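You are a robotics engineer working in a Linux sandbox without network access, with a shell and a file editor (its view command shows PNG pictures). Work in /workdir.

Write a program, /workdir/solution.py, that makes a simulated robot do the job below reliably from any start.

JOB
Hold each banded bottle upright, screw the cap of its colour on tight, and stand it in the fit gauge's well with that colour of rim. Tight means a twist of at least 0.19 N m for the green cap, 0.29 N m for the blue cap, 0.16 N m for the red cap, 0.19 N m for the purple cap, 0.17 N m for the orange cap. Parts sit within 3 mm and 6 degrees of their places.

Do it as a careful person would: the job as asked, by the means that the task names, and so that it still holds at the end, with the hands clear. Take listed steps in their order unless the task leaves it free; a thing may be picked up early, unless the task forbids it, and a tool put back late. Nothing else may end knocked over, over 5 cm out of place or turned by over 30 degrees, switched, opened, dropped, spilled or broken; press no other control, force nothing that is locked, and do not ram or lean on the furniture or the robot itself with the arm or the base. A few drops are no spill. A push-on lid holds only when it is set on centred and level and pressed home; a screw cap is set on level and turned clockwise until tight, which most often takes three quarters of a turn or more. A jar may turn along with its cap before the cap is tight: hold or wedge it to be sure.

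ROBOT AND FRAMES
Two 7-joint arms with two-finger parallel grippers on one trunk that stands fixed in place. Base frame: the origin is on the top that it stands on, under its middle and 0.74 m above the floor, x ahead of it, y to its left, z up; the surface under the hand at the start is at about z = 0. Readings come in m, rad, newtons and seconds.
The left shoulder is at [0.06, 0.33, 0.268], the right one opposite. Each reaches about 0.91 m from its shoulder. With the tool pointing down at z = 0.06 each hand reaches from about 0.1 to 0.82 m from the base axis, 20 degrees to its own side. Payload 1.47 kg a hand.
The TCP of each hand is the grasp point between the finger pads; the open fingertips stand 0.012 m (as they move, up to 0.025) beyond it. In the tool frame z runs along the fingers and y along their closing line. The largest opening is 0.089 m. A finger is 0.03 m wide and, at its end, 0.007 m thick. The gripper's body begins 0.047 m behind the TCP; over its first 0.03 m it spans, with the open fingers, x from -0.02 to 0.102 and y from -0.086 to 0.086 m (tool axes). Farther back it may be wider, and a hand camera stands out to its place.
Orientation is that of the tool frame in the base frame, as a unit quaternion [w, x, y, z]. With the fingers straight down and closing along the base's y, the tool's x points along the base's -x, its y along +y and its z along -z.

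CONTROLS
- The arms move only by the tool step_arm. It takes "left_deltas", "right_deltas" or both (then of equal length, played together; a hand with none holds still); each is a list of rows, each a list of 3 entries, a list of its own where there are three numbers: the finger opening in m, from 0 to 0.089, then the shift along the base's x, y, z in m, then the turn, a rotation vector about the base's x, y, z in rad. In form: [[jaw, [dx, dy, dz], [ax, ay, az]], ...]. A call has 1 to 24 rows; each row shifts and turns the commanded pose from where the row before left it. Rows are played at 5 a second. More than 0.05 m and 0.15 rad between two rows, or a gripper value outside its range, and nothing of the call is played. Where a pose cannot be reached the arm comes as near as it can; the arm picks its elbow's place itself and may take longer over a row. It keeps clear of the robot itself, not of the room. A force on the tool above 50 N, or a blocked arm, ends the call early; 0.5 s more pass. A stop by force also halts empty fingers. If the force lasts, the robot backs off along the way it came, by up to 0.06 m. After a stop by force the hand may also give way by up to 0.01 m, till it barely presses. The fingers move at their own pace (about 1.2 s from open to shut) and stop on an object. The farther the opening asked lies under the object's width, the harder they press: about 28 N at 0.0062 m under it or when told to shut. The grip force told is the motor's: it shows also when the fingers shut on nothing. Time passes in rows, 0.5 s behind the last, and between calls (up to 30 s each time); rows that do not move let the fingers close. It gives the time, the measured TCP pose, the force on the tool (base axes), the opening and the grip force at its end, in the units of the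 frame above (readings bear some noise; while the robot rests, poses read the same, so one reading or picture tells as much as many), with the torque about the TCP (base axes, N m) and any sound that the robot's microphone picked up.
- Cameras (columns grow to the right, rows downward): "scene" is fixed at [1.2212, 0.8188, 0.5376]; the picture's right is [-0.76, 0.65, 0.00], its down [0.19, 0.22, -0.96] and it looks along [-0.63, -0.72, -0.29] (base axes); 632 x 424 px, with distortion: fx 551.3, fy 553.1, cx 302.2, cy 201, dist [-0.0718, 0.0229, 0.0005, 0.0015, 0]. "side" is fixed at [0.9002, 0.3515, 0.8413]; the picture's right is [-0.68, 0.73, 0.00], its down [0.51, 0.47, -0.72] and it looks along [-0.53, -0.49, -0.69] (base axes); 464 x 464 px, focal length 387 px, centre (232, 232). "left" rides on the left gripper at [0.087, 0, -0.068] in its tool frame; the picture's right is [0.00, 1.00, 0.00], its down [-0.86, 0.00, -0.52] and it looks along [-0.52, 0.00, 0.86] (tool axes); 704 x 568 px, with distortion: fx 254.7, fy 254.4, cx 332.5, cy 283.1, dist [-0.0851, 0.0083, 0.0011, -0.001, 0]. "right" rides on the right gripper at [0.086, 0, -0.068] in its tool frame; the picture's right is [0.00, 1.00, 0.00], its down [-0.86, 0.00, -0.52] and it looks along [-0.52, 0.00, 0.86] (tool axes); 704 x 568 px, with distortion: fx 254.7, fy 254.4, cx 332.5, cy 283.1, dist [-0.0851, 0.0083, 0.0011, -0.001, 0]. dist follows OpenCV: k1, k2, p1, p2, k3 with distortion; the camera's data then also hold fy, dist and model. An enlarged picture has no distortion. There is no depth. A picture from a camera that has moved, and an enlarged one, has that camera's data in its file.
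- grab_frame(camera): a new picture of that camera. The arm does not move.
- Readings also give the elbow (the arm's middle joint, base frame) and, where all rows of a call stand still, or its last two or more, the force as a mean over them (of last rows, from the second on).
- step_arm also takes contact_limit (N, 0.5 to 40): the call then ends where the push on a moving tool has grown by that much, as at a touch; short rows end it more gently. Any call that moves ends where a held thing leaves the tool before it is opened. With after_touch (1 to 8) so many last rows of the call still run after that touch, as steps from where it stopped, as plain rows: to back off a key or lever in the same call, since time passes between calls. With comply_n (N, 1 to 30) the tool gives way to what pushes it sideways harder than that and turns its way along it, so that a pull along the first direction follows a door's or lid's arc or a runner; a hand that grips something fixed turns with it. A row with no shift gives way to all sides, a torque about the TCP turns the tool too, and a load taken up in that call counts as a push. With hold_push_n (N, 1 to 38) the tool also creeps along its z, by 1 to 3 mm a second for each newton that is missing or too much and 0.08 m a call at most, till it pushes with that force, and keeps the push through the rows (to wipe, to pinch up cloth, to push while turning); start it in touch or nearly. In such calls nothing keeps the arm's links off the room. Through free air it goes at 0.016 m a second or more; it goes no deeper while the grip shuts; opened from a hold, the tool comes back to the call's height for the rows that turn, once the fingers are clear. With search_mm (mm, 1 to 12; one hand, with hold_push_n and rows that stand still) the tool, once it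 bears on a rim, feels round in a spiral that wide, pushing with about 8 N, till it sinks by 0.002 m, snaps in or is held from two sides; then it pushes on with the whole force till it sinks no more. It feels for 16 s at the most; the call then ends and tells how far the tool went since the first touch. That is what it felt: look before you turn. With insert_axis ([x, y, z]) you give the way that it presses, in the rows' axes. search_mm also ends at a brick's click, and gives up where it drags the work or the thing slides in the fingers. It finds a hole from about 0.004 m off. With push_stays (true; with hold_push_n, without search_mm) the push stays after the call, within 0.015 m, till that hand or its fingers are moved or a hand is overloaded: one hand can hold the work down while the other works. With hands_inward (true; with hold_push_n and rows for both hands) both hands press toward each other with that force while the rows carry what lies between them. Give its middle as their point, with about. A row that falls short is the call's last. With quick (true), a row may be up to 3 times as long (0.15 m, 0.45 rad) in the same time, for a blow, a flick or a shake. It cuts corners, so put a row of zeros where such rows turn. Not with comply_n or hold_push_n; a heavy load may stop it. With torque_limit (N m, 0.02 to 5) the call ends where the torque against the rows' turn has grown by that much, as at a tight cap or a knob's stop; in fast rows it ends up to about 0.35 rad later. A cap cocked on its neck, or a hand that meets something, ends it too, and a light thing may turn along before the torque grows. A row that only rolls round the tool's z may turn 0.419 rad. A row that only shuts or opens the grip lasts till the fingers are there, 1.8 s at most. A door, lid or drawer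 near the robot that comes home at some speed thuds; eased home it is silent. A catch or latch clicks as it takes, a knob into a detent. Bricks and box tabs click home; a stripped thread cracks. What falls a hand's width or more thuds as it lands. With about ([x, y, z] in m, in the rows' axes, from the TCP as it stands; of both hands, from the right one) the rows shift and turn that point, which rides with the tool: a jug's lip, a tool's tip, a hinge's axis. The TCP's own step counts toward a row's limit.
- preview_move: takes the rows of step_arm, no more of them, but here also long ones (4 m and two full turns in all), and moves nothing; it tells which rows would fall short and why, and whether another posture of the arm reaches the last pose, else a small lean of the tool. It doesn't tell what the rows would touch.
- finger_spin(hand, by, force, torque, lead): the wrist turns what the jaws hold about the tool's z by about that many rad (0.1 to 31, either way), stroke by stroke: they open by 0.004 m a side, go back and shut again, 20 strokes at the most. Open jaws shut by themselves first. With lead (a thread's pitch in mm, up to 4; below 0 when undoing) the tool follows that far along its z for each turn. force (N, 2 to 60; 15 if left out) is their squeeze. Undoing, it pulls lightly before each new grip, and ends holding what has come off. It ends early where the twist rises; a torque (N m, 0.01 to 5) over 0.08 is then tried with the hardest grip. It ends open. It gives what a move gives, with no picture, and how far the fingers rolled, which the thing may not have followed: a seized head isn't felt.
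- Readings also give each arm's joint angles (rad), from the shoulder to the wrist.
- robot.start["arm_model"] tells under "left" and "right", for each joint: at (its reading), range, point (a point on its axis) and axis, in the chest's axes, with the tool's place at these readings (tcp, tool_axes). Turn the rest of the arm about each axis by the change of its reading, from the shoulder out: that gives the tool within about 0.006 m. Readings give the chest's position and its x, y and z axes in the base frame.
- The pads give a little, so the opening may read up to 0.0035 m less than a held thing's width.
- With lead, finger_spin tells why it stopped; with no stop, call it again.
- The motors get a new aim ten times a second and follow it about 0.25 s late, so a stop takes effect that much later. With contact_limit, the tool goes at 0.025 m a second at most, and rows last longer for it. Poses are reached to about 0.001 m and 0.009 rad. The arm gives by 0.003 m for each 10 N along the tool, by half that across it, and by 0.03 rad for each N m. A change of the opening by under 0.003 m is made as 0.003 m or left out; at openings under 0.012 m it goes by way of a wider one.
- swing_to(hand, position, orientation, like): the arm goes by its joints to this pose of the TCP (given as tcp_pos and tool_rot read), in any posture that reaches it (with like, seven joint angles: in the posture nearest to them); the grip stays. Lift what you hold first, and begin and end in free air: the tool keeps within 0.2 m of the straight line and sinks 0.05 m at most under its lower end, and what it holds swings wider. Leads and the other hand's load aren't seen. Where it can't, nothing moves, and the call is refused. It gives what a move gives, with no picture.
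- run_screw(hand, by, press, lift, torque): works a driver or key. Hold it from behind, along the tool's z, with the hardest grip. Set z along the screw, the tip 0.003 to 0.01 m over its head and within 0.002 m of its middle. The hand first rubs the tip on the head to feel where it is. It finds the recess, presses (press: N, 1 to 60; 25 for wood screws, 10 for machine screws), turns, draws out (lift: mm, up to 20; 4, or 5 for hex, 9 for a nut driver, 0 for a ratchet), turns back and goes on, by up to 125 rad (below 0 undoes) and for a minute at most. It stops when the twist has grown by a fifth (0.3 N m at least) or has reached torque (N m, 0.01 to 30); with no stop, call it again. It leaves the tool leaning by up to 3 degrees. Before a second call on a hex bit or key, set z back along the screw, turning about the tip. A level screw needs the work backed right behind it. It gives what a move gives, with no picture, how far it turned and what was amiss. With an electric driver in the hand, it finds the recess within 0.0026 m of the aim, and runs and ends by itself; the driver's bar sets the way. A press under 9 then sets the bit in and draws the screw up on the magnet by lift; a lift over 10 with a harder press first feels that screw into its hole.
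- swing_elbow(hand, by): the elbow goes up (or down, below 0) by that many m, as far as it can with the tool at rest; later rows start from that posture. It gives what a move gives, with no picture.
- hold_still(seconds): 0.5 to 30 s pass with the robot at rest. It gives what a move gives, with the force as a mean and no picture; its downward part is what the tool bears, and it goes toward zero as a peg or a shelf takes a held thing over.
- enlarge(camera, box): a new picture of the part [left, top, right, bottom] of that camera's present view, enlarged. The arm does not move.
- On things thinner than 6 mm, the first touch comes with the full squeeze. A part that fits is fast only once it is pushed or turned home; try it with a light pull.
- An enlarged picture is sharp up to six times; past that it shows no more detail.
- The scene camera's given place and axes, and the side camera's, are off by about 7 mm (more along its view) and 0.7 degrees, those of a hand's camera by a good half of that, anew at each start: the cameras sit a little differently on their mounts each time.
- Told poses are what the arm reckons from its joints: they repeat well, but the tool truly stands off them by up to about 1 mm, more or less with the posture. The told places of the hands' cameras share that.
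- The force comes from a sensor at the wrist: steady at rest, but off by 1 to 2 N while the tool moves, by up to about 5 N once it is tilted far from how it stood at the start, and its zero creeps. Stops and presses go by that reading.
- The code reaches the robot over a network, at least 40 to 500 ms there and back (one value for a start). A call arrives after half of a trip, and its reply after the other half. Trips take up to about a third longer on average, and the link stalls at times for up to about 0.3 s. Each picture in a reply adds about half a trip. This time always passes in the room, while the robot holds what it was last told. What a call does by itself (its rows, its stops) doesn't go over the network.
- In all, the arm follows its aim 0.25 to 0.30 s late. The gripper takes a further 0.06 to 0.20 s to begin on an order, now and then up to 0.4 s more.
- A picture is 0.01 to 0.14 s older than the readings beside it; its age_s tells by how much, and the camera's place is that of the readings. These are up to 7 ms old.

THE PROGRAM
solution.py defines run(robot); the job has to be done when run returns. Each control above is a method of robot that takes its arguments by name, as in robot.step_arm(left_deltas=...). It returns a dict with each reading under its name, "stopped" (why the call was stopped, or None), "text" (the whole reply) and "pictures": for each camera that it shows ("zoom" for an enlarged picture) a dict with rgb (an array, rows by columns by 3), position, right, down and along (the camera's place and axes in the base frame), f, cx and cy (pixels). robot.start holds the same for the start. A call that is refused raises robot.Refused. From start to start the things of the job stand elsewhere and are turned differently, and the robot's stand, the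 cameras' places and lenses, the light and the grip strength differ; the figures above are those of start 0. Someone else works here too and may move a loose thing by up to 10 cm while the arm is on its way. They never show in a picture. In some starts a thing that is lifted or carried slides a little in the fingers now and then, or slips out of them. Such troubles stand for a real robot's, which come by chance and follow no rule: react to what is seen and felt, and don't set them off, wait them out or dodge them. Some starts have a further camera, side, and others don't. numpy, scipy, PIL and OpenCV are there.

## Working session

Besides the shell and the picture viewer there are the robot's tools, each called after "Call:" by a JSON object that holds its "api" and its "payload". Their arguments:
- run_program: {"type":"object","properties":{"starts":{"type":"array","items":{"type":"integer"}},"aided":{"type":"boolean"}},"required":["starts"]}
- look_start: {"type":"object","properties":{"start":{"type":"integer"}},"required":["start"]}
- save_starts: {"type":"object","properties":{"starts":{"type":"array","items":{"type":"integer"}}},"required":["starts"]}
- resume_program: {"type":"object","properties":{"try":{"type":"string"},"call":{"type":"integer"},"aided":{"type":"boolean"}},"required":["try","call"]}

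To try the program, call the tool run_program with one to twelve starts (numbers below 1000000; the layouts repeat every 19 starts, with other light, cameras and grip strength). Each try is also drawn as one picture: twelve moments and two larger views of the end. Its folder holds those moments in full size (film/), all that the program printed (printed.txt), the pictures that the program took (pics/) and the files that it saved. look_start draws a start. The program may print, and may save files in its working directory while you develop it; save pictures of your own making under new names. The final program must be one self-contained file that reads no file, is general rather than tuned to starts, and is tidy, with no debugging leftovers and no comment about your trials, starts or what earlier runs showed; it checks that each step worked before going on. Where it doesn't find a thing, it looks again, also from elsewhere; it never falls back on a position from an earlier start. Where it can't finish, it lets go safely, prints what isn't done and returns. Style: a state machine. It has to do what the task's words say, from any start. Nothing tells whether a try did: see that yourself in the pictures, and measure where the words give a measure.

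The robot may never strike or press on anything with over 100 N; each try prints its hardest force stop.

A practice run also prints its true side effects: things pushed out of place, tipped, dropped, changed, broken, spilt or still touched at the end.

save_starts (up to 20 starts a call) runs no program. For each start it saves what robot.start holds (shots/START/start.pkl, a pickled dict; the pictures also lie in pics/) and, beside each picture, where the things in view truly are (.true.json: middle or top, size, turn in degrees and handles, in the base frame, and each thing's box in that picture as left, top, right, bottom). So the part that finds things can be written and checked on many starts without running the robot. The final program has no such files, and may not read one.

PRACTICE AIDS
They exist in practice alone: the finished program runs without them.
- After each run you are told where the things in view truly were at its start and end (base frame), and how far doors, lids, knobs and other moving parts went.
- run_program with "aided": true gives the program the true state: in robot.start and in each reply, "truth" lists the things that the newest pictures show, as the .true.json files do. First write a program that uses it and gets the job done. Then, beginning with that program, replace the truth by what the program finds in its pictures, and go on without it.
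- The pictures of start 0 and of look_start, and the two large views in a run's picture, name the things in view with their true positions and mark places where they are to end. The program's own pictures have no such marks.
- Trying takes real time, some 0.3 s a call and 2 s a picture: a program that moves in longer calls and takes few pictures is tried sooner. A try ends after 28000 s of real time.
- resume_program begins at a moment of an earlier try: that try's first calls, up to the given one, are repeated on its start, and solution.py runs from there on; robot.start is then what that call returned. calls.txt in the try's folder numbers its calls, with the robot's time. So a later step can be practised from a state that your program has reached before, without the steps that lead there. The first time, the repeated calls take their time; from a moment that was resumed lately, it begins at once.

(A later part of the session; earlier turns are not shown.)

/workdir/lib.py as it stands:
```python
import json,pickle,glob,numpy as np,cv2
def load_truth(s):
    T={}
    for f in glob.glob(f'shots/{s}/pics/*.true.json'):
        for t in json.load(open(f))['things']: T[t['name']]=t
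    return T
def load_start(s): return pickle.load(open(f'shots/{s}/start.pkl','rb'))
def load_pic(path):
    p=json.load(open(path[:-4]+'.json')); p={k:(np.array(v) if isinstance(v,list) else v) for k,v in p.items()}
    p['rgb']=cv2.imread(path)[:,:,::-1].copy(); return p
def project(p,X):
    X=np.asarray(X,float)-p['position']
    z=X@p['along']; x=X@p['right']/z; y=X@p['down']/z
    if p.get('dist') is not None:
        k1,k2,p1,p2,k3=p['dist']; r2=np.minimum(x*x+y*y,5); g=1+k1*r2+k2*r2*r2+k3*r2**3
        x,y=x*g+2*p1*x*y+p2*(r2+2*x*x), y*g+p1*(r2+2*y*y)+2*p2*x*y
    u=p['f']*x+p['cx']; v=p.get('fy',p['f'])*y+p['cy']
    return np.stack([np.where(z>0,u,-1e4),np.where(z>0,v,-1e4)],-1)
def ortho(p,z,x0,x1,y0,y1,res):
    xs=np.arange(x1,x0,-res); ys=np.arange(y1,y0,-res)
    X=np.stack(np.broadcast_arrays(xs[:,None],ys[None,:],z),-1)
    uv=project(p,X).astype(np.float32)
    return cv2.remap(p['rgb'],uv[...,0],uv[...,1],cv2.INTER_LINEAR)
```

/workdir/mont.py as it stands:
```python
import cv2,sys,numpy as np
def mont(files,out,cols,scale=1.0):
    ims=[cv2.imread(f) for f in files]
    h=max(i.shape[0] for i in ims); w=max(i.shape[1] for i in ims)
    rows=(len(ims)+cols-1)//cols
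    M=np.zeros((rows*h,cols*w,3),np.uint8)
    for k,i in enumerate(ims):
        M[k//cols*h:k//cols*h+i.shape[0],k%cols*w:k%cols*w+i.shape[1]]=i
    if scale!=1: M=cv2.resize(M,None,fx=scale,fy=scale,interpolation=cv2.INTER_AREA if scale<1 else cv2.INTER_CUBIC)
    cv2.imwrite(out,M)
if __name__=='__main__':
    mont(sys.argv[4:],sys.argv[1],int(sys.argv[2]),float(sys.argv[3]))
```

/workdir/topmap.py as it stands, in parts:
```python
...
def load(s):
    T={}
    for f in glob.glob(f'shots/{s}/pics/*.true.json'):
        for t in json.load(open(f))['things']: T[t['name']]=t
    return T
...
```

Call:
{"api": "run_program", "payload": {"starts": [2,3,6,8,14,15,17,18], "aided": true}}

```text
start 2: the program ran to its end; ended at 228 s after 173 calls; force stops 0; side effects: none; picture: runs/006_start2/film.png
truly, at the start (base frame, m): fit gauge middle [0.38, -0.167, 0.027], turned 147.0 degrees; green banded bottle middle [0.585, -0.278, 0.065], turned 135.0 degrees; blue banded bottle middle [0.551, -0.393, 0.073], turned -59.0 degrees; red banded bottle middle [0.705, -0.41, 0.079], turned 1.0 degrees; purple banded bottle middle [0.451, -0.417, 0.079], turned -89.0 degrees; orange banded bottle middle [0.633, -0.472, 0.085], turned -3.0 degrees; green cap middle [0.171, 0.05, 0.013], turned 57.0 degrees; blue cap middle [0.151, 0.148, 0.013], turned 57.0 degrees; red cap middle [0.269, 0.072, 0.013], turned 57.0 degrees; purple cap middle [0.21, 0.11, 0.013], turned 57.0 degrees; orange cap middle [0.113, 0.087, 0.013], turned 57.0 degrees; bottle tray middle [0.612, -0.371, 0.006], turned 135.0 degrees
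truly, at the end (base frame, m): fit gauge middle [0.38, -0.167, 0.027], turned 147.0 degrees; green banded bottle middle [0.586, -0.279, 0.065], turned 136.0 degrees; blue banded bottle middle [0.552, -0.393, 0.073], turned -58.0 degrees; red banded bottle middle [0.706, -0.409, 0.079], turned 3.0 degrees; purple banded bottle middle [0.45, -0.419, 0.079], turned -87.0 degrees; orange banded bottle middle [0.634, -0.473, 0.085], turned -1.0 degrees; green cap middle [0.17, 0.047, 0.013], turned 56.0 degrees; blue cap middle [0.152, 0.145, 0.013], turned 56.0 degrees; red cap middle [0.267, 0.072, 0.013], turned 58.0 degrees; purple cap middle [0.21, 0.11, 0.013], turned 57.0 degrees; orange cap middle [0.114, 0.089, 0.013], turned 56.0 degrees; cap tray middle [0.191, 0.08, 0.006], turned 147.0 degrees
28 -0.4387  0.3336] z [ 0.004 -0.002 -1.   ] F [0.2, -0.5, -0.1] T [0.07, 0.03, -0.01] gap 0.0344 28.0 q [-2.24  0.78  2.33  2.13 -0.55  1.61  0.35] stopped in row 15 (right hand): the arm was blocked (forearm on something outside); the commanded pose is now the measured one ['the right forearm leant on something, up to 96 N', 'hardest press of base, trunk or arm so far: 94 N', 'stops so far: 1', 'stopped in row 15 (right hand): the arm was blocked (forearm on something outside); the commanded pose is now the measured one']
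  MOVED 121.3 near red cap centring finger [ 0.2   -0.041 -0.306] {'name': 'centring finger', 'centre': [0.122, 0.037, -0.306], 'size': [0.02, 0.022, 0.044], 'yaw': 135.0, 'tilt': 0, 'foot_top_z': [-0.328, -0.284]}
red cap 124.7 gap 0.0412 27.1
orange banded bottle 145.3 gap 0.0344 28.1
  MOVED 166.1 near orange cap centring finger [ 0.122  0.037 -0.306] {'name': 'centring finger', 'centre': [0.002, 0.157, -0.306], 'size': [0.02, 0.022, 0.044], 'yaw': 135.0, 'tilt': 0, 'foot_top_z': [-0.328, -0.284]}
orange cap 169.5 gap 0.0409 26.7
blue banded bottle 193.1 gap 0.0344 28.2
  SLIP 1 [ 0.0009 -0.0015  0.0007] {'name': 'blue banded bottle', 'centre': [0.389, -0.43, 0.254], 'size': [0.05, 0.05, 0.138], 'yaw': -59.0, 'tilt': 1, 'foot_top_z': [0.184, 0.323]}
[197.9]  r p [ 0.3881 -0.429   0.33  ] z [ 0.006 -0.002 -1.   ] F [0.1, 0.1, 0.1] T [0.01, 0.01, -0.01] gap 0.0344 28.2 q [-2.23  0.81  2.34  2.15 -0.55  1.61  0.4 ] stopped in row 9 (right hand): the arm was blocked (forearm on something outside); the commanded pose is now the measured one ['the right forearm leant on something, up to 39 N', 'hardest press of base, trunk or arm so far: 94 N', 'stops so far: 2', 'stopped in row 9 (right hand): the arm was blocked (forearm on something outside); the commanded pose is now the measured one']
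  MOVED 210.9 near blue cap centring finger [ 0.002  0.157 -0.306] {'name': 'centring finger', 'centre': [0.2, -0.041, -0.306], 'size': [0.02, 0.022, 0.044], 'yaw': 135.0, 'tilt': 0, 'foot_top_z': [-0.328, -0.284]}
blue cap 214.3 gap 0.0412 26.8
  MOVED 216.7 carry centring finger [ 0.2   -0.041 -0.306] {'name': 'centring finger', 'centre': [-0.037, 0.196, -0.306], 'size': [0.02, 0.022, 0.044], 'yaw': 135.0, 'tilt': 0, 'foot_top_z': [-0.328, -0.284]}
  MOVED 224.6 carry centring finger [-0.037  0.196 -0.306] {'name': 'centring finger', 'centre': [0.2, -0.041, -0.306], 'size': [0.02, 0.022, 0.044], 'yaw': 135.0, 'tilt': 0, 'foot_top_z': [-0.328, -0.284]}

start 3: the program ran to its end; ended at 194 s after 152 calls; force stops 0; side effects: none; picture: runs/006_start3/film.png
truly, at the start (base frame, m): fit gauge middle [0.363, -0.114, 0.027], turned 87.0 degrees; green banded bottle middle [0.545, -0.245, 0.065], turned 136.0 degrees; blue banded bottle middle [0.465, -0.433, 0.069], turned 131.0 degrees; red banded bottle middle [0.573, -0.387, 0.079], turned 167.0 degrees; purple banded bottle middle [0.494, -0.311, 0.083], turned 126.0 degrees; orange banded bottle middle [0.536, -0.479, 0.081], turned -165.0 degrees; green cap middle [0.128, 0.07, 0.013], turned 38.0 degrees; blue cap middle [0.141, 0.169, 0.013], turned 38.0 degrees; red cap middle [0.227, 0.059, 0.013], turned 38.0 degrees; purple cap middle [0.184, 0.114, 0.013], turned 38.0 degrees; orange cap middle [0.085, 0.125, 0.013], turned 38.0 degrees; bottle tray middle [0.574, -0.338, 0.006], turned 136.0 degrees; cap tray middle [0.156, 0.092, 0.006], turned 128.0 degrees
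truly, at the end (base frame, m): fit gauge middle [0.363, -0.114, 0.027], turned 87.0 degrees; green banded bottle middle [0.546, -0.245, 0.065], turned 142.0 degrees; blue banded bottle middle [0.464, -0.431, 0.069], turned 128.0 degrees; red banded bottle middle [0.57, -0.386, 0.079], turned 165.0 degrees; purple banded bottle middle [0.492, -0.311, 0.083], turned 125.0 degrees; orange banded bottle middle [0.536, -0.48, 0.081], turned -160.0 degrees; green cap middle [0.128, 0.07, 0.013], turned 38.0 degrees; blue cap middle [0.141, 0.169, 0.013], turned 38.0 degrees; red cap middle [0.228, 0.058, 0.013], turned 39.0 degrees; purple cap middle [0.184, 0.114, 0.013], turned 38.0 degrees; orange cap middle [0.085, 0.125, 0.013], turned 38.0 degrees; bottle tray middle [0.574, -0.338, 0.006], turned 136.0 degrees
cams ['scene', 'right', 'left', 'side']
ik [-0.34 -0.4  -0.    2.23 -0.    1.32 -0.04] 0.0
ik [-0.   -0.47 -0.    2.2   0.    1.42 -0.  ] 0.0
purple banded bottle 12.4 gap 0.0348 26.4
purple cap 33.3 gap 0.0416 26.8
  MOVED 35.5 carry centring finger [ 0.164 -0.006 -0.306] {'name': 'centring finger', 'centre': [-0.034, 0.192, -0.306], 'size': [0.02, 0.022, 0.044], 'yaw': 135.0, 'tilt': 0, 'foot_top_z': [-0.328, -0.284]}
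green banded bottle 54.4 gap 0.0348 27.0
green cap 77.6 gap 0.0416 27.0
  MOVED 79.8 carry centring finger [-0.034  0.192 -0.306] {'name': 'centring finger', 'centre': [0.164, -0.006, -0.306], 'size': [0.02, 0.022, 0.044], 'yaw': 135.0, 'tilt': 0, 'foot_top_z': [-0.328, -0.284]}
  MOVED 87.4 carry centring finger [ 0.164 -0.006 -0.306] {'name': 'centring finger', 'centre': [-0.034, 0.192, -0.306], 'size': [0.02, 0.022, 0.044], 'yaw': 135.0, 'tilt': 0, 'foot_top_z': [-0.328, -0.284]}
red banded bottle 100.2 gap 0.0348 26.8
  MOVED 118.9 near red cap centring finger [-0.034  0.192 -0.306] {'name': 'centring finger', 'centre': [0.086, 0.072, -0.306], 'size': [0.02, 0.022, 0.044], 'yaw': 135.0, 'tilt': 0, 'foot_top_z': [-0.328, -0.284]}
red cap 122.2 gap 0.0408 26.4
orange banded bottle 143.4 gap 0.0348 26.7
orange cap 164.2 gap 0.0 17.5
  after {'name': 'orange cap', 'centre': [0.085, 0.125, 0.013], 'size': [0.042, 0.042, 0.018], 'yaw': 38.0, 'tilt': 0, 'foot_top_z': [0.004, 0.022]}
blue banded bottle 180.3 gap 0.0348 27.0

start 6: the program ran to its end; ended at 203 s after 152 calls; force stops 0; side effects: none; picture: runs/006_start6/film.png
truly, at the start (base frame, m): fit gauge middle [0.369, -0.105, 0.027], turned 39.0 degrees; green banded bottle middle [0.585, -0.278, 0.065], turned 135.0 degrees; blue banded bottle middle [0.687, -0.402, 0.073], turned 36.0 degrees; red banded bottle middle [0.726, -0.313, 0.075], turned 45.0 degrees; purple banded bottle middle [0.575, -0.404, 0.083], turned -149.0 degrees; orange banded bottle middle [0.478, -0.437, 0.081], turned 26.0 degrees; green cap middle [0.167, 0.064, 0.013], turned 38.0 degrees; blue cap middle [0.182, 0.163, 0.013], turned 38.0 degrees; red cap middle [0.267, 0.052, 0.013], turned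 38.0 degrees; purple cap middle [0.224, 0.108, 0.013], turned 38.0 degrees; orange cap middle [0.125, 0.119, 0.013], turned 38.0 degrees; cap tray middle [0.196, 0.086, 0.006], turned 128.0 degrees
truly, at the end (base frame, m): fit gauge middle [0.369, -0.105, 0.027], turned 39.0 degrees; green banded bottle middle [0.585, -0.278, 0.065], turned 137.0 degrees; blue banded bottle middle [0.688, -0.402, 0.073], turned 37.0 degrees; red banded bottle middle [0.726, -0.313, 0.075], turned 45.0 degrees; purple banded bottle middle [0.576, -0.404, 0.083], turned -148.0 degrees; orange banded bottle middle [0.478, -0.438, 0.081], turned 27.0 degrees; green cap middle [0.167, 0.065, 0.013], turned 38.0 degrees; blue cap middle [0.184, 0.164, 0.013], turned 37.0 degrees; red cap middle [0.267, 0.051, 0.013], turned 37.0 degrees; purple cap middle [0.224, 0.107, 0.013], turned 38.0 degrees; orange cap middle [0.125, 0.119, 0.013], turned 38.0 degrees; cap tray middle [0.196, 0.086, 0.006], turned 128.0 degrees
cams ['scene', 'right', 'left', 'side']
ik [-0.34 -0.4  -0.    2.23 -0.    1.32 -0.04] 0.0
ik [ 0.   -0.47  0.    2.2  -0.    1.42  0.  ] 0.0
purple banded bottle 14.2 gap 0.0343 23.9
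purple cap 37.8 gap 0.0413 24.4
green banded bottle 58.5 gap 0.0343 23.4
green cap 81.6 gap 0.0416 23.7
red cap 101.2 gap 0.0409 23.8
orange banded bottle 122.4 gap 0.0343 23.8
orange cap 144.2 gap 0.0 19.7
  SLIP 0 [-0.0003 -0.0008 -0.0083] {'name': 'orange cap', 'centre': [0.125, 0.119, 0.013], 'size': [0.042, 0.042, 0.018], 'yaw': 38.0, 'tilt': 0, 'foot_top_z': [0.004, 0.022]}
[145.0]  r p [0.1255 0.1193 0.2203] z [ 0.003  0.003 -1.   ] F [-0.1, 0.2, -0.4] T [-0.04, -0.01, 0.01] gap 0.0 19.2 q [ 0.42 -0.08  0.99  2.12  0.08  1.07 -0.07]  
  after {'name': 'orange cap', 'centre': [0.125, 0.119, 0.013], 'size': [0.042, 0.042, 0.018], 'yaw': 38.0, 'tilt': 0, 'foot_top_z': [0.004, 0.022]}
blue banded bottle 160.2 gap 0.034 23.9
blue cap 187.8 gap 0.0416 23.3

start 8: the program ran to its end; ended at 324 s after 173 calls; force stops 0; side effects: none; picture: runs/006_start8/film.png
truly, at the start (base frame, m): fit gauge middle [0.391, -0.178, 0.027], turned 73.0 degrees; green banded bottle middle [0.585, -0.278, 0.065], turned 135.0 degrees; blue banded bottle middle [0.65, -0.315, 0.073], turned -132.0 degrees; red banded bottle middle [0.494, -0.449, 0.075], turned 35.0 degrees; purple banded bottle middle [0.568, -0.533, 0.079], turned 95.0 degrees; orange banded bottle middle [0.566, -0.364, 0.085], turned 118.0 degrees; green cap middle [0.201, 0.044, 0.013], turned 35.0 degrees; blue cap middle [0.22, 0.142, 0.013], turned 35.0 degrees; red cap middle [0.3, 0.027, 0.013], turned 35.0 degrees; purple cap middle [0.26, 0.085, 0.013], turned 35.0 degrees; orange cap middle [0.161, 0.101, 0.013], turned 35.0 degrees; bottle tray middle [0.612, -0.371, 0.006], turned 135.0 degrees; cap tray middle [0.23, 0.064, 0.006], turned 125.0 degrees
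truly, at the end (base frame, m): fit gauge middle [0.391, -0.178, 0.027], turned 73.0 degrees; green banded bottle middle [0.585, -0.279, 0.065], turned 141.0 degrees; blue banded bottle middle [0.651, -0.315, 0.073], turned -134.0 degrees; red banded bottle middle [0.494, -0.45, 0.075], turned 29.0 degrees; purple banded bottle middle [0.567, -0.531, 0.079], turned 90.0 degrees; orange banded bottle middle [0.567, -0.363, 0.085], turned 119.0 degrees; green cap middle [0.201, 0.042, 0.013], turned 36.0 degrees; blue cap middle [0.219, 0.142, 0.013], turned 35.0 degrees; red cap middle [0.3, 0.026, 0.013], turned 34.0 degrees; purple cap middle [0.26, 0.084, 0.013], turned 36.0 degrees; orange cap middle [0.161, 0.101, 0.013], turned 35.0 degrees; cap tray middle [0.23, 0.064, 0.006], turned 125.0 degrees
cams ['scene', 'right', 'left', 'side']
ik [-0.34 -0.4  -0.    2.23 -0.    1.32 -0.04] 0.0
ik [-0.   -0.47 -0.    2.2  -0.    1.42 -0.  ] 0.0
purple banded bottle 18.2 gap 0.0348 23.9
purple cap 52.4 gap 0.0408 23.1
green banded bottle 82.5 gap 0.0343 24.1
  MOVED 110.0 near green cap centring finger [ 0.122  0.037 -0.306] {'name': 'centring finger', 'centre': [0.2, -0.041, -0.306], 'size': [0.02, 0.022, 0.044], 'yaw': 135.0, 'tilt': 0, 'foot_top_z': [-0.328, -0.284]}
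green cap 114.9 gap 0.0416 23.9
red banded bottle 143.8 gap 0.0343 23.7
  MOVED 169.4 near red cap centring finger [ 0.2   -0.041 -0.306] {'name': 'centring finger', 'centre': [0.122, 0.037, -0.306], 'size': [0.02, 0.022, 0.044], 'yaw': 135.0, 'tilt': 0, 'foot_top_z': [-0.328, -0.284]}
red cap 174.5 gap 0.0413 24.1
orange banded bottle 204.0 gap 0.0348 22.7
  MOVED 232.1 near orange cap centring finger [ 0.122  0.037 -0.306] {'name': 'centring finger', 'centre': [0.2, -0.041, -0.306], 'size': [0.02, 0.022, 0.044], 'yaw': 135.0, 'tilt': 0, 'foot_top_z': [-0.328, -0.284]}
orange cap 237.8 gap 0.0416 23.5
blue banded bottle 268.9 gap 0.034 23.8
  MOVED 298.5 near blue cap centring finger [ 0.2   -0.041 -0.306] {'name': 'centring finger', 'centre': [0.002, 0.157, -0.306], 'size': [0.02, 0.022, 0.044], 'yaw': 135.0, 'tilt': 0, 'foot_top_z': [-0.328, -0.284]}
blue cap 303.4 gap 0.0416 23.7

start 14: the program ran to its end; ended at 226 s after 152 calls; force stops 0; side effects: none; picture: runs/006_start14/film.png
truly, at the start (base frame, m): fit gauge middle [0.295, -0.122, 0.027], turned 49.0 degrees; green banded bottle middle [0.485, -0.196, 0.065], turned 137.0 degrees; blue banded bottle middle [0.57, -0.387, 0.073], turned 58.0 degrees; red banded bottle middle [0.605, -0.187, 0.075], turned -32.0 degrees; purple banded bottle middle [0.431, -0.379, 0.079], turned -21.0 degrees; orange banded bottle middle [0.534, -0.264, 0.085], turned 43.0 degrees; green cap middle [0.147, 0.088, 0.013], turned 59.0 degrees; blue cap middle [0.124, 0.186, 0.013], turned 59.0 degrees; red cap middle [0.244, 0.115, 0.013], turned 59.0 degrees; purple cap middle [0.184, 0.15, 0.013], turned 59.0 degrees; orange cap middle [0.087, 0.124, 0.013], turned 59.0 degrees;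 bottle tray middle [0.516, -0.288, 0.006], turned 137.0 degrees; cap tray middle [0.166, 0.119, 0.006], turned 149.0 degrees
truly, at the end (base frame, m): fit gauge middle [0.295, -0.122, 0.027], turned 49.0 degrees; green banded bottle middle [0.484, -0.196, 0.065], turned 137.0 degrees; blue banded bottle middle [0.57, -0.388, 0.073], turned 58.0 degrees; red banded bottle middle [0.606, -0.189, 0.075], turned -31.0 degrees; purple banded bottle middle [0.432, -0.38, 0.079], turned -23.0 degrees; orange banded bottle middle [0.535, -0.263, 0.085], turned 44.0 degrees; green cap middle [0.148, 0.088, 0.013], turned 59.0 degrees; blue cap middle [0.124, 0.186, 0.013], turned 59.0 degrees; red cap middle [0.244, 0.113, 0.013], turned 60.0 degrees; purple cap middle [0.183, 0.145, 0.013], turned 59.0 degrees; orange cap middle [0.087, 0.124, 0.013], turned 59.0 degrees; bottle tray middle [0.516, -0.288, 0.006], turned 137.0 degrees
cams ['scene', 'right', 'left', 'side']
ik [-0.34 -0.4  -0.    2.23 -0.    1.32 -0.04] 0.0
ik [-0.   -0.47 -0.    2.2  -0.    1.42 -0.  ] 0.0
purple banded bottle 14.4 gap 0.0339 24.1
purple cap 37.6 gap 0.0417 24.0
green banded bottle 62.4 gap 0.0347 24.3
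green cap 88.6 gap 0.0413 24.0
red banded bottle 113.3 gap 0.0339 23.8
red cap 140.6 gap 0.0413 23.2
orange banded bottle 165.3 gap 0.0347 24.3
orange cap 191.3 gap 0.0 19.3
  after {'name': 'orange cap', 'centre': [0.087, 0.124, 0.013], 'size': [0.042, 0.042, 0.018], 'yaw': 59.0, 'tilt': 0, 'foot_top_z': [0.004, 0.022]}
blue banded bottle 208.9 gap 0.0347 24.0

start 15: the program ran to its end; ended at 233 s after 173 calls; force stops 0; side effects: none; picture: runs/006_start15/film.png
truly, at the start (base frame, m): fit gauge middle [0.325, -0.158, 0.027], turned 34.0 degrees; green banded bottle middle [0.585, -0.278, 0.065], turned 135.0 degrees; blue banded bottle middle [0.684, -0.446, 0.073], turned -67.0 degrees; red banded bottle middle [0.645, -0.321, 0.079], turned -74.0 degrees; purple banded bottle middle [0.524, -0.356, 0.083], turned -61.0 degrees; orange banded bottle middle [0.536, -0.503, 0.081], turned 67.0 degrees; green cap middle [0.167, 0.037, 0.013], turned 56.0 degrees; blue cap middle [0.148, 0.136, 0.013], turned 56.0 degrees; red cap middle [0.265, 0.058, 0.013], turned 56.0 degrees; purple cap middle [0.207, 0.097, 0.013], turned 56.0 degrees; orange cap middle [0.109, 0.076, 0.013], turned 56.0 degrees; cap tray middle [0.187, 0.067, 0.006], turned 146.0 degrees
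truly, at the end (base frame, m): fit gauge middle [0.325, -0.158, 0.027], turned 34.0 degrees; green banded bottle middle [0.585, -0.278, 0.065], turned 136.0 degrees; blue banded bottle middle [0.684, -0.445, 0.073], turned -67.0 degrees; red banded bottle middle [0.645, -0.323, 0.079], turned -74.0 degrees; purple banded bottle middle [0.524, -0.355, 0.083], turned -60.0 degrees; orange banded bottle middle [0.534, -0.502, 0.081], turned 67.0 degrees; green cap middle [0.168, 0.036, 0.013], turned 56.0 degrees; blue cap middle [0.148, 0.136, 0.013], turned 56.0 degrees; red cap middle [0.264, 0.057, 0.013], turned 57.0 degrees; purple cap middle [0.205, 0.098, 0.013], turned 57.0 degrees; orange cap middle [0.111, 0.075, 0.013], turned 57.0 degrees; cap tray middle [0.187, 0.067, 0.006], turned 146.0 degrees
cams ['scene', 'right', 'left', 'side']
ik [-0.34 -0.4  -0.    2.23 -0.    1.32 -0.04] 0.0
ik [ 0.   -0.47  0.    2.2   0.    1.42 -0.  ] 0.0
purple banded bottle 12.4 gap 0.0349 26.2
purple cap 34.3 gap 0.0416 25.0
green banded bottle 55.1 gap 0.0344 25.7
green cap 79.8 gap 0.0412 25.5
red banded bottle 100.6 gap 0.034 25.8
  MOVED 121.0 near red cap centring finger [ 0.002  0.157 -0.306] {'name': 'centring finger', 'centre': [0.122, 0.037, -0.306], 'size': [0.02, 0.022, 0.044], 'yaw': 135.0, 'tilt': 0, 'foot_top_z': [-0.328, -0.284]}
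red cap 124.6 gap 0.0412 24.7
  MOVED 126.9 carry centring finger [ 0.122  0.037 -0.306] {'name': 'centring finger', 'centre': [0.002, 0.157, -0.306], 'size': [0.02, 0.022, 0.044], 'yaw': 135.0, 'tilt': 0, 'foot_top_z': [-0.328, -0.284]}
orange banded bottle 146.2 gap 0.0349 25.7
  MOVED 166.3 near orange cap centring finger [ 0.002  0.157 -0.306] {'name': 'centring finger', 'centre': [0.2, -0.041, -0.306], 'size': [0.02, 0.022, 0.044], 'yaw': 135.0, 'tilt': 0, 'foot_top_z': [-0.328, -0.284]}
orange cap 170.0 gap 0.0407 25.8
blue banded bottle 193.2 gap 0.0349 26.3
blue cap 219.4 gap 0.0412 25.4

start 17: the program ran to its end; ended at 197 s after 135 calls; force stops 0; side effects: none; picture: runs/006_start17/film.png
truly, at the start (base frame, m): fit gauge middle [0.321, -0.22, 0.027], turned 122.0 degrees; green banded bottle middle [0.585, -0.278, 0.065], turned 135.0 degrees; blue banded bottle middle [0.781, -0.362, 0.069], turned -121.0 degrees; red banded bottle middle [0.549, -0.502, 0.075], turned -40.0 degrees; purple banded bottle middle [0.573, -0.378, 0.083], turned -65.0 degrees; orange banded bottle middle [0.658, -0.345, 0.085], turned 133.0 degrees; green cap middle [0.147, 0.052, 0.013], turned 58.0 degrees; blue cap middle [0.125, 0.15, 0.013], turned 58.0 degrees; red cap middle [0.244, 0.077, 0.013], turned 58.0 degrees; purple cap middle [0.185, 0.113, 0.013], turned 58.0 degrees; orange cap middle [0.087, 0.089, 0.013], turned 58.0 degrees; bottle tray middle [0.612, -0.371, 0.006], turned 135.0 degrees; cap tray middle [0.166, 0.083, 0.006], turned 148.0 degrees
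truly, at the end (base frame, m): fit gauge middle [0.321, -0.22, 0.027], turned 122.0 degrees; green banded bottle middle [0.584, -0.278, 0.065], turned 136.0 degrees; blue banded bottle middle [0.781, -0.362, 0.069], turned -121.0 degrees; red banded bottle middle [0.549, -0.503, 0.075], turned -40.0 degrees; purple banded bottle middle [0.497, -0.469, 0.031], turned 94.0 degrees; orange banded bottle middle [0.657, -0.344, 0.085], turned 133.0 degrees; green cap middle [0.147, 0.05, 0.013], turned 58.0 degrees; blue cap middle [0.125, 0.15, 0.013], turned 58.0 degrees; red cap middle [0.243, 0.076, 0.013], turned 59.0 degrees; purple cap middle [0.186, 0.113, 0.013], turned 58.0 degrees; orange cap middle [0.087, 0.089, 0.013], turned 58.0 degrees; cap tray middle [0.166, 0.083, 0.006], turned 148.0 degrees
cams ['scene', 'right', 'left', 'side']
ik [-0.34 -0.4  -0.    2.23 -0.    1.32 -0.04] 0.0
ik [ 0.   -0.47  0.    2.2   0.    1.42  0.  ] 0.0
purple banded bottle 14.3 gap 0.0349 27.4
purple cap 39.7 gap 0.0416 27.3
  MOVED 50.4 carry centring finger [ 0.2   -0.041 -0.306] {'name': 'centring finger', 'centre': [0.002, 0.157, -0.306], 'size': [0.02, 0.022, 0.044], 'yaw': 135.0, 'tilt': 0, 'foot_top_z': [-0.328, -0.284]}
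green banded bottle 63.0 gap 0.0346 28.0
  MOVED 86.7 near green cap centring finger [ 0.002  0.157 -0.306] {'name': 'centring finger', 'centre': [0.2, -0.041, -0.306], 'size': [0.02, 0.022, 0.044], 'yaw': 135.0, 'tilt': 0, 'foot_top_z': [-0.328, -0.284]}
green cap 91.2 gap 0.0413 27.3
red banded bottle 115.9 gap 0.0346 27.9
  MOVED 137.7 near red cap centring finger [ 0.2   -0.041 -0.306] {'name': 'centring finger', 'centre': [0.122, 0.037, -0.306], 'size': [0.02, 0.022, 0.044], 'yaw': 135.0, 'tilt': 0, 'foot_top_z': [-0.328, -0.284]}
red cap 141.9 gap 0.0413 27.8
orange banded bottle 164.1 gap 0.0336 27.6
  MOVED 170.3 carry purple banded bottle [ 0.573 -0.377  0.083] {'name': 'purple banded bottle', 'centre': [0.497, -0.469, 0.031], 'size': [0.056, 0.056, 0.158], 'yaw': 94.0, 'tilt': 97, 'foot_top_z': [-0.013, 0.074]}
orange cap 189.5 gap 0.0 21.3
  after {'name': 'orange cap', 'centre': [0.087, 0.089, 0.013], 'size': [0.042, 0.042, 0.018], 'yaw': 58.0, 'tilt': 0, 'foot_top_z': [0.004, 0.022]}

start 18: the program ran to its end; ended at 216 s after 152 calls; force stops 0; side effects: none; picture: runs/006_start18/film.png
truly, at the start (base frame, m): fit gauge middle [0.333, -0.12, 0.027], turned 61.0 degrees; green banded bottle middle [0.514, -0.207, 0.065], turned 135.0 degrees; blue banded bottle middle [0.447, -0.407, 0.069], turned -34.0 degrees; red banded bottle middle [0.625, -0.317, 0.079], turned -87.0 degrees; purple banded bottle middle [0.484, -0.327, 0.083], turned 111.0 degrees; orange banded bottle middle [0.573, -0.414, 0.085], turned -125.0 degrees; green cap middle [0.111, 0.078, 0.013], turned 47.0 degrees; blue cap middle [0.109, 0.178, 0.013], turned 47.0 degrees; red cap middle [0.211, 0.083, 0.013], turned 47.0 degrees; purple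 cap middle [0.16, 0.131, 0.013], turned 47.0 degrees; orange cap middle [0.06, 0.125, 0.013], turned 47.0 degrees; bottle tray middle [0.541, -0.301, 0.006], turned 135.0 degrees
truly, at the end (base frame, m): fit gauge middle [0.333, -0.12, 0.027], turned 61.0 degrees; green banded bottle middle [0.513, -0.208, 0.065], turned 135.0 degrees; blue banded bottle middle [0.447, -0.407, 0.069], turned -33.0 degrees; red banded bottle middle [0.626, -0.317, 0.079], turned -87.0 degrees; purple banded bottle middle [0.485, -0.328, 0.083], turned 110.0 degrees; orange banded bottle middle [0.572, -0.414, 0.085], turned -125.0 degrees; green cap middle [0.112, 0.078, 0.013], turned 47.0 degrees; blue cap middle [0.109, 0.178, 0.013], turned 47.0 degrees; red cap middle [0.21, 0.082, 0.013], turned 46.0 degrees; purple cap middle [0.161, 0.13, 0.013], turned 48.0 degrees; orange cap middle [0.06, 0.125, 0.013], turned 47.0 degrees; bottle tray middle [0.541, -0.301, 0.006], turned 135.0 degrees
cams ['scene', 'right', 'left', 'side']
ik [-0.34 -0.4  -0.    2.23 -0.    1.32 -0.04] 0.0
ik [ 0.   -0.47  0.    2.2   0.    1.42  0.  ] 0.0
purple banded bottle 13.7 gap 0.0343 25.1
purple cap 38.2 gap 0.0411 24.3
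green banded bottle 61.9 gap 0.0348 23.8
green cap 86.9 gap 0.0417 24.7
red banded bottle 110.2 gap 0.0348 24.3
red cap 136.2 gap 0.0411 25.0
orange banded bottle 158.5 gap 0.0348 24.8
orange cap 183.4 gap 0.0 20.3
  after {'name': 'orange cap', 'centre': [0.06, 0.125, 0.013], 'size': [0.042, 0.042, 0.018], 'yaw': 47.0, 'tilt': 0, 'foot_top_z': [0.004, 0.022]}
blue banded bottle 201.3 gap 0.0348 23.9
```

```bash
cd /workdir; grep -n -B2 -A3 "SLIP" runs/006_start2/printed.txt | head -12 | cut -c1-330; ls runs/006_start2/film runs/006_start14/film | tr '\n' ' '; grep -n "19[01]\.\|18[6-9]\." runs/006_start14/calls.txt; ls runs/006_start14/pics/*.png | tail -22 | xargs -n1 basename | tr '\n' ' '
```

```text
7-green cap 77.6 gap 0.0416 27.0
8-red banded bottle 98.3 gap 0.0344 28.1
9:  SLIP 1 [ 0.0001 -0.0004  0.0005] {'name': 'red banded bottle', 'centre': [0.393, -0.439, 0.252], 'size': [0.053, 0.053, 0.15], 'yaw': 2.0, 'tilt': 0, 'foot_top_z': [0.177, 0.327]}
10-[106.6]  r p [ 0.3928 -0.4387  0.3336] z [ 0.004 -0.002 -1.   ] F [0.2, -0.5, -0.1] T [0.07, 0.03, -0.01] gap 0.0344 28.0 q [-2.24  0.78  2.33  2.13 -0.55  1.61  0.35] stopped in row 15 (right hand): the arm was blocked (forearm on something outside); the commanded pose is now the measured one ['the right forearm leant on som
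11-  MOVED 121.3 near red cap centring finger [ 0.2   -0.041 -0.306] {'name': 'centring finger', 'centre': [0.122, 0.037, -0.306], 'size': [0.02, 0.022, 0.044], 'yaw': 135.0, 'tilt': 0, 'foot_top_z': [-0.328, -0.284]}
12-red cap 124.7 gap 0.0412 27.1
--
15-orange cap 169.5 gap 0.0409 26.7
16-blue banded bottle 193.1 gap 0.0344 28.2
17:  SLIP 1 [ 0.0009 -0.0015  0.0007] {'name': 'blue banded bottle', 'centre': [0.389, -0.43, 0.254], 'size': [0.05, 0.05, 0.138], 'yaw': -59.0, 'tilt': 1, 'foot_top_z': [0.184, 0.323]}
18-[197.9]  r p [ 0.3881 -0.429   0.33  ] z [ 0.006 -0.002 -1.   ] F [0.1, 0.1, 0.1] T [0.01, 0.01, -0.01] gap 0.0344 28.2 q [-2.23  0.81  2.34  2.15 -0.55  1.61  0.4 ] stopped in row 9 (right hand): the arm was blocked (forearm on something outside); the commanded pose is now the measured one ['the right forearm leant on someth
19-  MOVED 210.9 near blue cap centring finger [ 0.002  0.157 -0.306] {'name': 'centring finger', 'centre': [0.2, -0.041, -0.306], 'size': [0.02, 0.022, 0.044], 'yaw': 135.0, 'tilt': 0, 'foot_top_z': [-0.328, -0.284]}
runs/006_start14/film: 00_0s.png 01_19s.png 02_32s.png 03_49s.png 04_69s.png 05_89s.png 06_100s.png 07_125s.png 08_152s.png 09_181s.png 10_196s.png 11_226s.png  runs/006_start2/film: 00_0s.png 01_20s.png 02_33s.png 03_51s.png 04_68s.png 05_87s.png 06_102s.png 07_127s.png 08_151s.png 09_181s.png 10_202s.png 11_228s.png 123:123 186.7 s step_arm
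124:124 186.9 s grab_frame
125:125 188.1 s step_arm
126:126 188.4 s grab_frame
127:127 189.5 s step_arm
128:128 191.3 s step_arm
121_right.png 124_right.png 127_right.png 130_right.png 132_right.png 136_right.png 139_right.png 141_right.png 143_right.png 147_right.png 149_right.png 151_right.png 156_right.png 158_scene.png 161_right.png 163_right.png 165_right.png 170_right.png 172_right.png 175_right.png 177_right.png 180_right.png 
```

Call:
{"api": "save_starts", "payload": {"starts": [19,20,21,22,23,24,100,101,102,103,1000,1001,1002,1003,50000,50001,50002,700000,700001,700002]}}

```text
shots/19: start.pkl, pics/000_scene.true.json, pics/000_right.true.json, pics/000_left.true.json, pics/000_side.true.json
shots/20: start.pkl, pics/000_scene.true.json, pics/000_right.true.json, pics/000_left.true.json, pics/000_side.true.json
shots/21: start.pkl, pics/000_scene.true.json, pics/000_right.true.json, pics/000_left.true.json, pics/000_side.true.json
shots/22: start.pkl, pics/000_scene.true.json, pics/000_right.true.json, pics/000_left.true.json, pics/000_side.true.json
shots/23: start.pkl, pics/000_scene.true.json, pics/000_right.true.json, pics/000_left.true.json, pics/000_side.true.json
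shots/24: start.pkl, pics/000_scene.true.json, pics/000_right.true.json, pics/000_left.true.json, pics/000_side.true.json
shots/100: start.pkl, pics/000_scene.true.json, pics/000_right.true.json, pics/000_left.true.json, pics/000_side.true.json
shots/101: start.pkl, pics/000_scene.true.json, pics/000_right.true.json, pics/000_left.true.json, pics/000_side.true.json
shots/102: start.pkl, pics/000_scene.true.json, pics/000_right.true.json, pics/000_left.true.json, pics/000_side.true.json
shots/103: start.pkl, pics/000_scene.true.json, pics/000_right.true.json, pics/000_left.true.json, pics/000_side.true.json
shots/1000: start.pkl, pics/000_scene.true.json, pics/000_right.true.json, pics/000_left.true.json, pics/000_side.true.json
shots/1001: start.pkl, pics/000_scene.true.json, pics/000_right.true.json, pics/000_left.true.json, pics/000_side.true.json
shots/1002: start.pkl, pics/000_scene.true.json, pics/000_right.true.json, pics/000_left.true.json, pics/000_side.true.json
shots/1003: start.pkl, pics/000_scene.true.json, pics/000_right.true.json, pics/000_left.true.json, pics/000_side.true.json
shots/50000: start.pkl, pics/000_scene.true.json, pics/000_right.true.json, pics/000_left.true.json, pics/000_side.true.json
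shots/50001: start.pkl, pics/000_scene.true.json, pics/000_right.true.json, pics/000_left.true.json, pics/000_side.true.json
shots/50002: start.pkl, pics/000_scene.true.json, pics/000_right.true.json, pics/000_left.true.json, pics/000_side.true.json
shots/700000: start.pkl, pics/000_scene.true.json, pics/000_right.true.json, pics/000_left.true.json, pics/000_side.true.json
shots/700001: start.pkl, pics/000_scene.true.json, pics/000_right.true.json, pics/000_left.true.json, pics/000_side.true.json
shots/700002: start.pkl, pics/000_scene.true.json, pics/000_right.true.json, pics/000_left.true.json, pics/000_side.true.json
```

```bash
cd /workdir; cat > t4.py <<'E'
from lib import *
import os
for s in sorted(int(x) for x in os.listdir('shots')):
    d=load_start(s); T=load_truth(s); p=d['pictures']['right']; sc=d['pictures']['scene']
    R=np.diag([-1,1,-1.])
    if s>=19 or s<6: print(s,s%19,T['fit gauge']['centre'][:2],T['fit gauge']['yaw'],T['red banded bottle']['centre'][:2],T['red banded bottle']['size'][1:],'|',p['rgb'].shape[:2],p['f'],p.get('dist',[0])[0],(R@(p['position']-d['right_tcp_pos'])).round(3),(R@p['along']).round(2),'|',sc['rgb'].shape[:2],sc['f'],sc['position'].round(2))
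for s in (14,):
  for f in sorted(glob.glob(f'runs/006_start{s}/pics/1[45]*right.json')): print(f[-15:],json.load(open(f))['position'],json.load(open(f))['along'])
E
python3 t4.py;  python3 mont.py v/a.png 3 0.8 runs/006_start2/film/06_102s.png runs/006_start14/pics/149_right.png runs/006_start14/pics/158_scene.png
```

```text
0 0 [0.416, -0.116] -41.0 [0.559, -0.357] [0.053, 0.15] | (568, 704) 254.7 -0.0851 [ 0.086  0.001 -0.067] [-0.52 -0.    0.86] | (424, 632) 551.3 [1.22 0.82 0.54]
1 1 [0.349, -0.199] 120.0 [0.664, -0.245] [0.053, 0.15] | (568, 704) 254.7 -0.0851 [ 0.087  0.    -0.067] [-0.52 -0.    0.86] | (424, 632) 527.4 [1.17 0.35 0.33]
2 2 [0.38, -0.167] 147.0 [0.705, -0.41] [0.053, 0.15] | (568, 704) 254.7 -0.0851 [ 0.087 -0.    -0.067] [-0.52 -0.    0.85] | (424, 632) 548.5 [1.25 0.22 0.4 ]
3 3 [0.363, -0.114] 87.0 [0.573, -0.387] [0.053, 0.15] | (568, 704) 254.7 -0.0851 [ 0.087  0.001 -0.067] [-0.52  0.    0.85] | (424, 632) 550.9 [1.12 0.08 0.56]
4 4 [0.425, -0.237] 15.0 [0.72, -0.376] [0.053, 0.15] | (568, 704) 254.7 -0.0851 [ 0.086  0.001 -0.067] [-0.52  0.    0.86] | (424, 632) 551.3 [0.99 0.87 0.7 ]
5 5 [0.444, -0.235] -120.0 [0.725, -0.393] [0.053, 0.15] | (568, 704) 254.7 -0.0851 [ 0.086  0.001 -0.067] [-0.52  0.    0.86] | (424, 632) 469.6 [0.96 0.53 0.36]
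19 0 [0.416, -0.116] -41.0 [0.559, -0.357] [0.053, 0.15] | (568, 704) 254.7 -0.0851 [ 0.086  0.    -0.067] [-0.52 -0.    0.86] | (424, 632) 541.1 [ 0.93 -0.78  0.57]
20 1 [0.349, -0.199] 120.0 [0.664, -0.245] [0.053, 0.15] | (568, 704) 254.7 -0.0851 [ 0.086  0.001 -0.067] [-0.52 -0.    0.85] | (424, 632) 511.7 [0.75 0.67 0.55]
21 2 [0.38, -0.167] 147.0 [0.705, -0.41] [0.053, 0.15] | (568, 704) 254.7 -0.0851 [ 0.087  0.001 -0.067] [-0.52  0.    0.86] | (424, 632) 551.3 [0.55 0.77 0.4 ]
22 3 [0.363, -0.114] 87.0 [0.573, -0.387] [0.053, 0.15] | (568, 704) 254.7 -0.0851 [ 0.086 -0.    -0.067] [-0.52  0.    0.86] | (424, 632) 551.3 [ 0.9  -0.73  0.54]
23 4 [0.425, -0.237] 15.0 [0.72, -0.376] [0.053, 0.15] | (568, 704) 254.7 -0.0851 [ 0.087  0.    -0.067] [-0.52  0.    0.86] | (424, 632) 453.2 [0.88 0.58 0.33]
24 5 [0.444, -0.235] -120.0 [0.725, -0.393] [0.053, 0.15] | (568, 704) 254.7 -0.0851 [ 0.086  0.    -0.067] [-0.52 -0.    0.86] | (424, 632) 481.6 [0.83 0.62 0.46]
100 5 [0.444, -0.235] -120.0 [0.725, -0.393] [0.053, 0.15] | (568, 704) 254.7 -0.0851 [ 0.087 -0.001 -0.067] [-0.52  0.    0.86] | (424, 632) 501.5 [1.24 0.13 0.39]
101 6 [0.369, -0.105] 39.0 [0.726, -0.313] [0.053, 0.15] | (568, 704) 254.7 -0.0851 [ 0.087  0.    -0.067] [-0.52  0.    0.86] | (424, 632) 487.1 [0.83 0.65 0.4 ]
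102 7 [0.301, -0.109] 11.0 [0.491, -0.279] [0.053, 0.15] | (568, 704) 254.7 -0.0851 [ 0.086  0.    -0.067] [-0.52 -0.    0.85] | (424, 632) 551.3 [ 1.12 -0.9   0.69]
103 8 [0.391, -0.178] 73.0 [0.494, -0.449] [0.053, 0.15] | (568, 704) 254.7 -0.0851 [ 0.087 -0.    -0.067] [-0.52  0.    0.86] | (424, 632) 551.3 [ 0.8  -0.96  0.33]
1000 12 [0.475, -0.357] -23.0 [0.803, -0.479] [0.053, 0.15] | (568, 704) 254.7 -0.0851 [ 0.087 -0.    -0.067] [-0.52  0.    0.86] | (424, 632) 551.3 [1.07 0.8  0.61]
1001 13 [0.507, -0.315] -145.0 [0.874, -0.526] [0.053, 0.15] | (568, 704) 254.7 -0.0851 [ 0.087  0.001 -0.067] [-0.52  0.    0.86] | (424, 632) 547.2 [ 1.   -0.97  0.55]
1002 14 [0.295, -0.122] 49.0 [0.605, -0.187] [0.053, 0.15] | (568, 704) 254.7 -0.0851 [ 0.087  0.    -0.066] [-0.52  0.    0.86] | (424, 632) 527.5 [0.82 0.61 0.44]
1003 15 [0.325, -0.158] 34.0 [0.645, -0.321] [0.053, 0.15] | (568, 704) 254.7 -0.0851 [ 0.087 -0.001 -0.067] [-0.52 -0.    0.85] | (424, 632) 551.3 [ 1.24 -0.12  0.51]
50000 11 [0.415, -0.276] -154.0 [0.783, -0.463] [0.053, 0.15] | (568, 704) 254.7 -0.0851 [ 0.087 -0.    -0.067] [-0.52 -0.    0.86] | (424, 632) 453.3 [1.01 0.4  0.46]
50001 12 [0.475, -0.357] -23.0 [0.803, -0.48] [0.053, 0.15] | (568, 704) 254.7 -0.0851 [ 0.087 -0.001 -0.067] [-0.52  0.    0.86] | (424, 632) 492.2 [0.52 0.61 0.48]
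50002 13 [0.507, -0.315] -145.0 [0.874, -0.526] [0.053, 0.15] | (568, 704) 254.7 -0.0851 [ 0.087 -0.    -0.067] [-0.52 -0.    0.86] | (424, 632) 452.4 [1.09 0.36 0.48]
700000 2 [0.38, -0.167] 147.0 [0.705, -0.41] [0.053, 0.15] | (568, 704) 254.7 -0.0851 [ 0.087 -0.    -0.067] [-0.52  0.    0.86] | (424, 632) 522.3 [0.71 0.67 0.54]
700001 3 [0.363, -0.114] 87.0 [0.573, -0.387] [0.053, 0.15] | (568, 704) 254.7 -0.0851 [ 0.087  0.001 -0.067] [-0.52 -0.    0.86] | (424, 632) 525.9 [0.93 0.45 0.56]
700002 4 [0.425, -0.237] 15.0 [0.72, -0.376] [0.053, 0.15] | (568, 704) 254.7 -0.0851 [ 0.086 -0.001 -0.068] [-0.52  0.    0.86] | (424, 632) 551.3 [1.42 0.53 0.45]
/141_right.json [0.6183, -0.2527, 0.3962] [-0.5116, -0.0709, -0.8563]
/143_right.json [0.6215, -0.2518, 0.2416] [-0.5162, -0.0736, -0.8534]
/147_right.json [0.621, -0.2516, 0.3347] [-0.5161, -0.0735, -0.8533]
/149_right.json [0.1169, 0.1925, 0.3356] [-0.0562, -0.5165, -0.8544]
/151_right.json [0.1172, 0.1923, 0.3343] [-0.0564, -0.5169, -0.8543]
/156_right.json [0.1171, 0.1924, 0.3342] [-0.0563, -0.5168, -0.8543]
```

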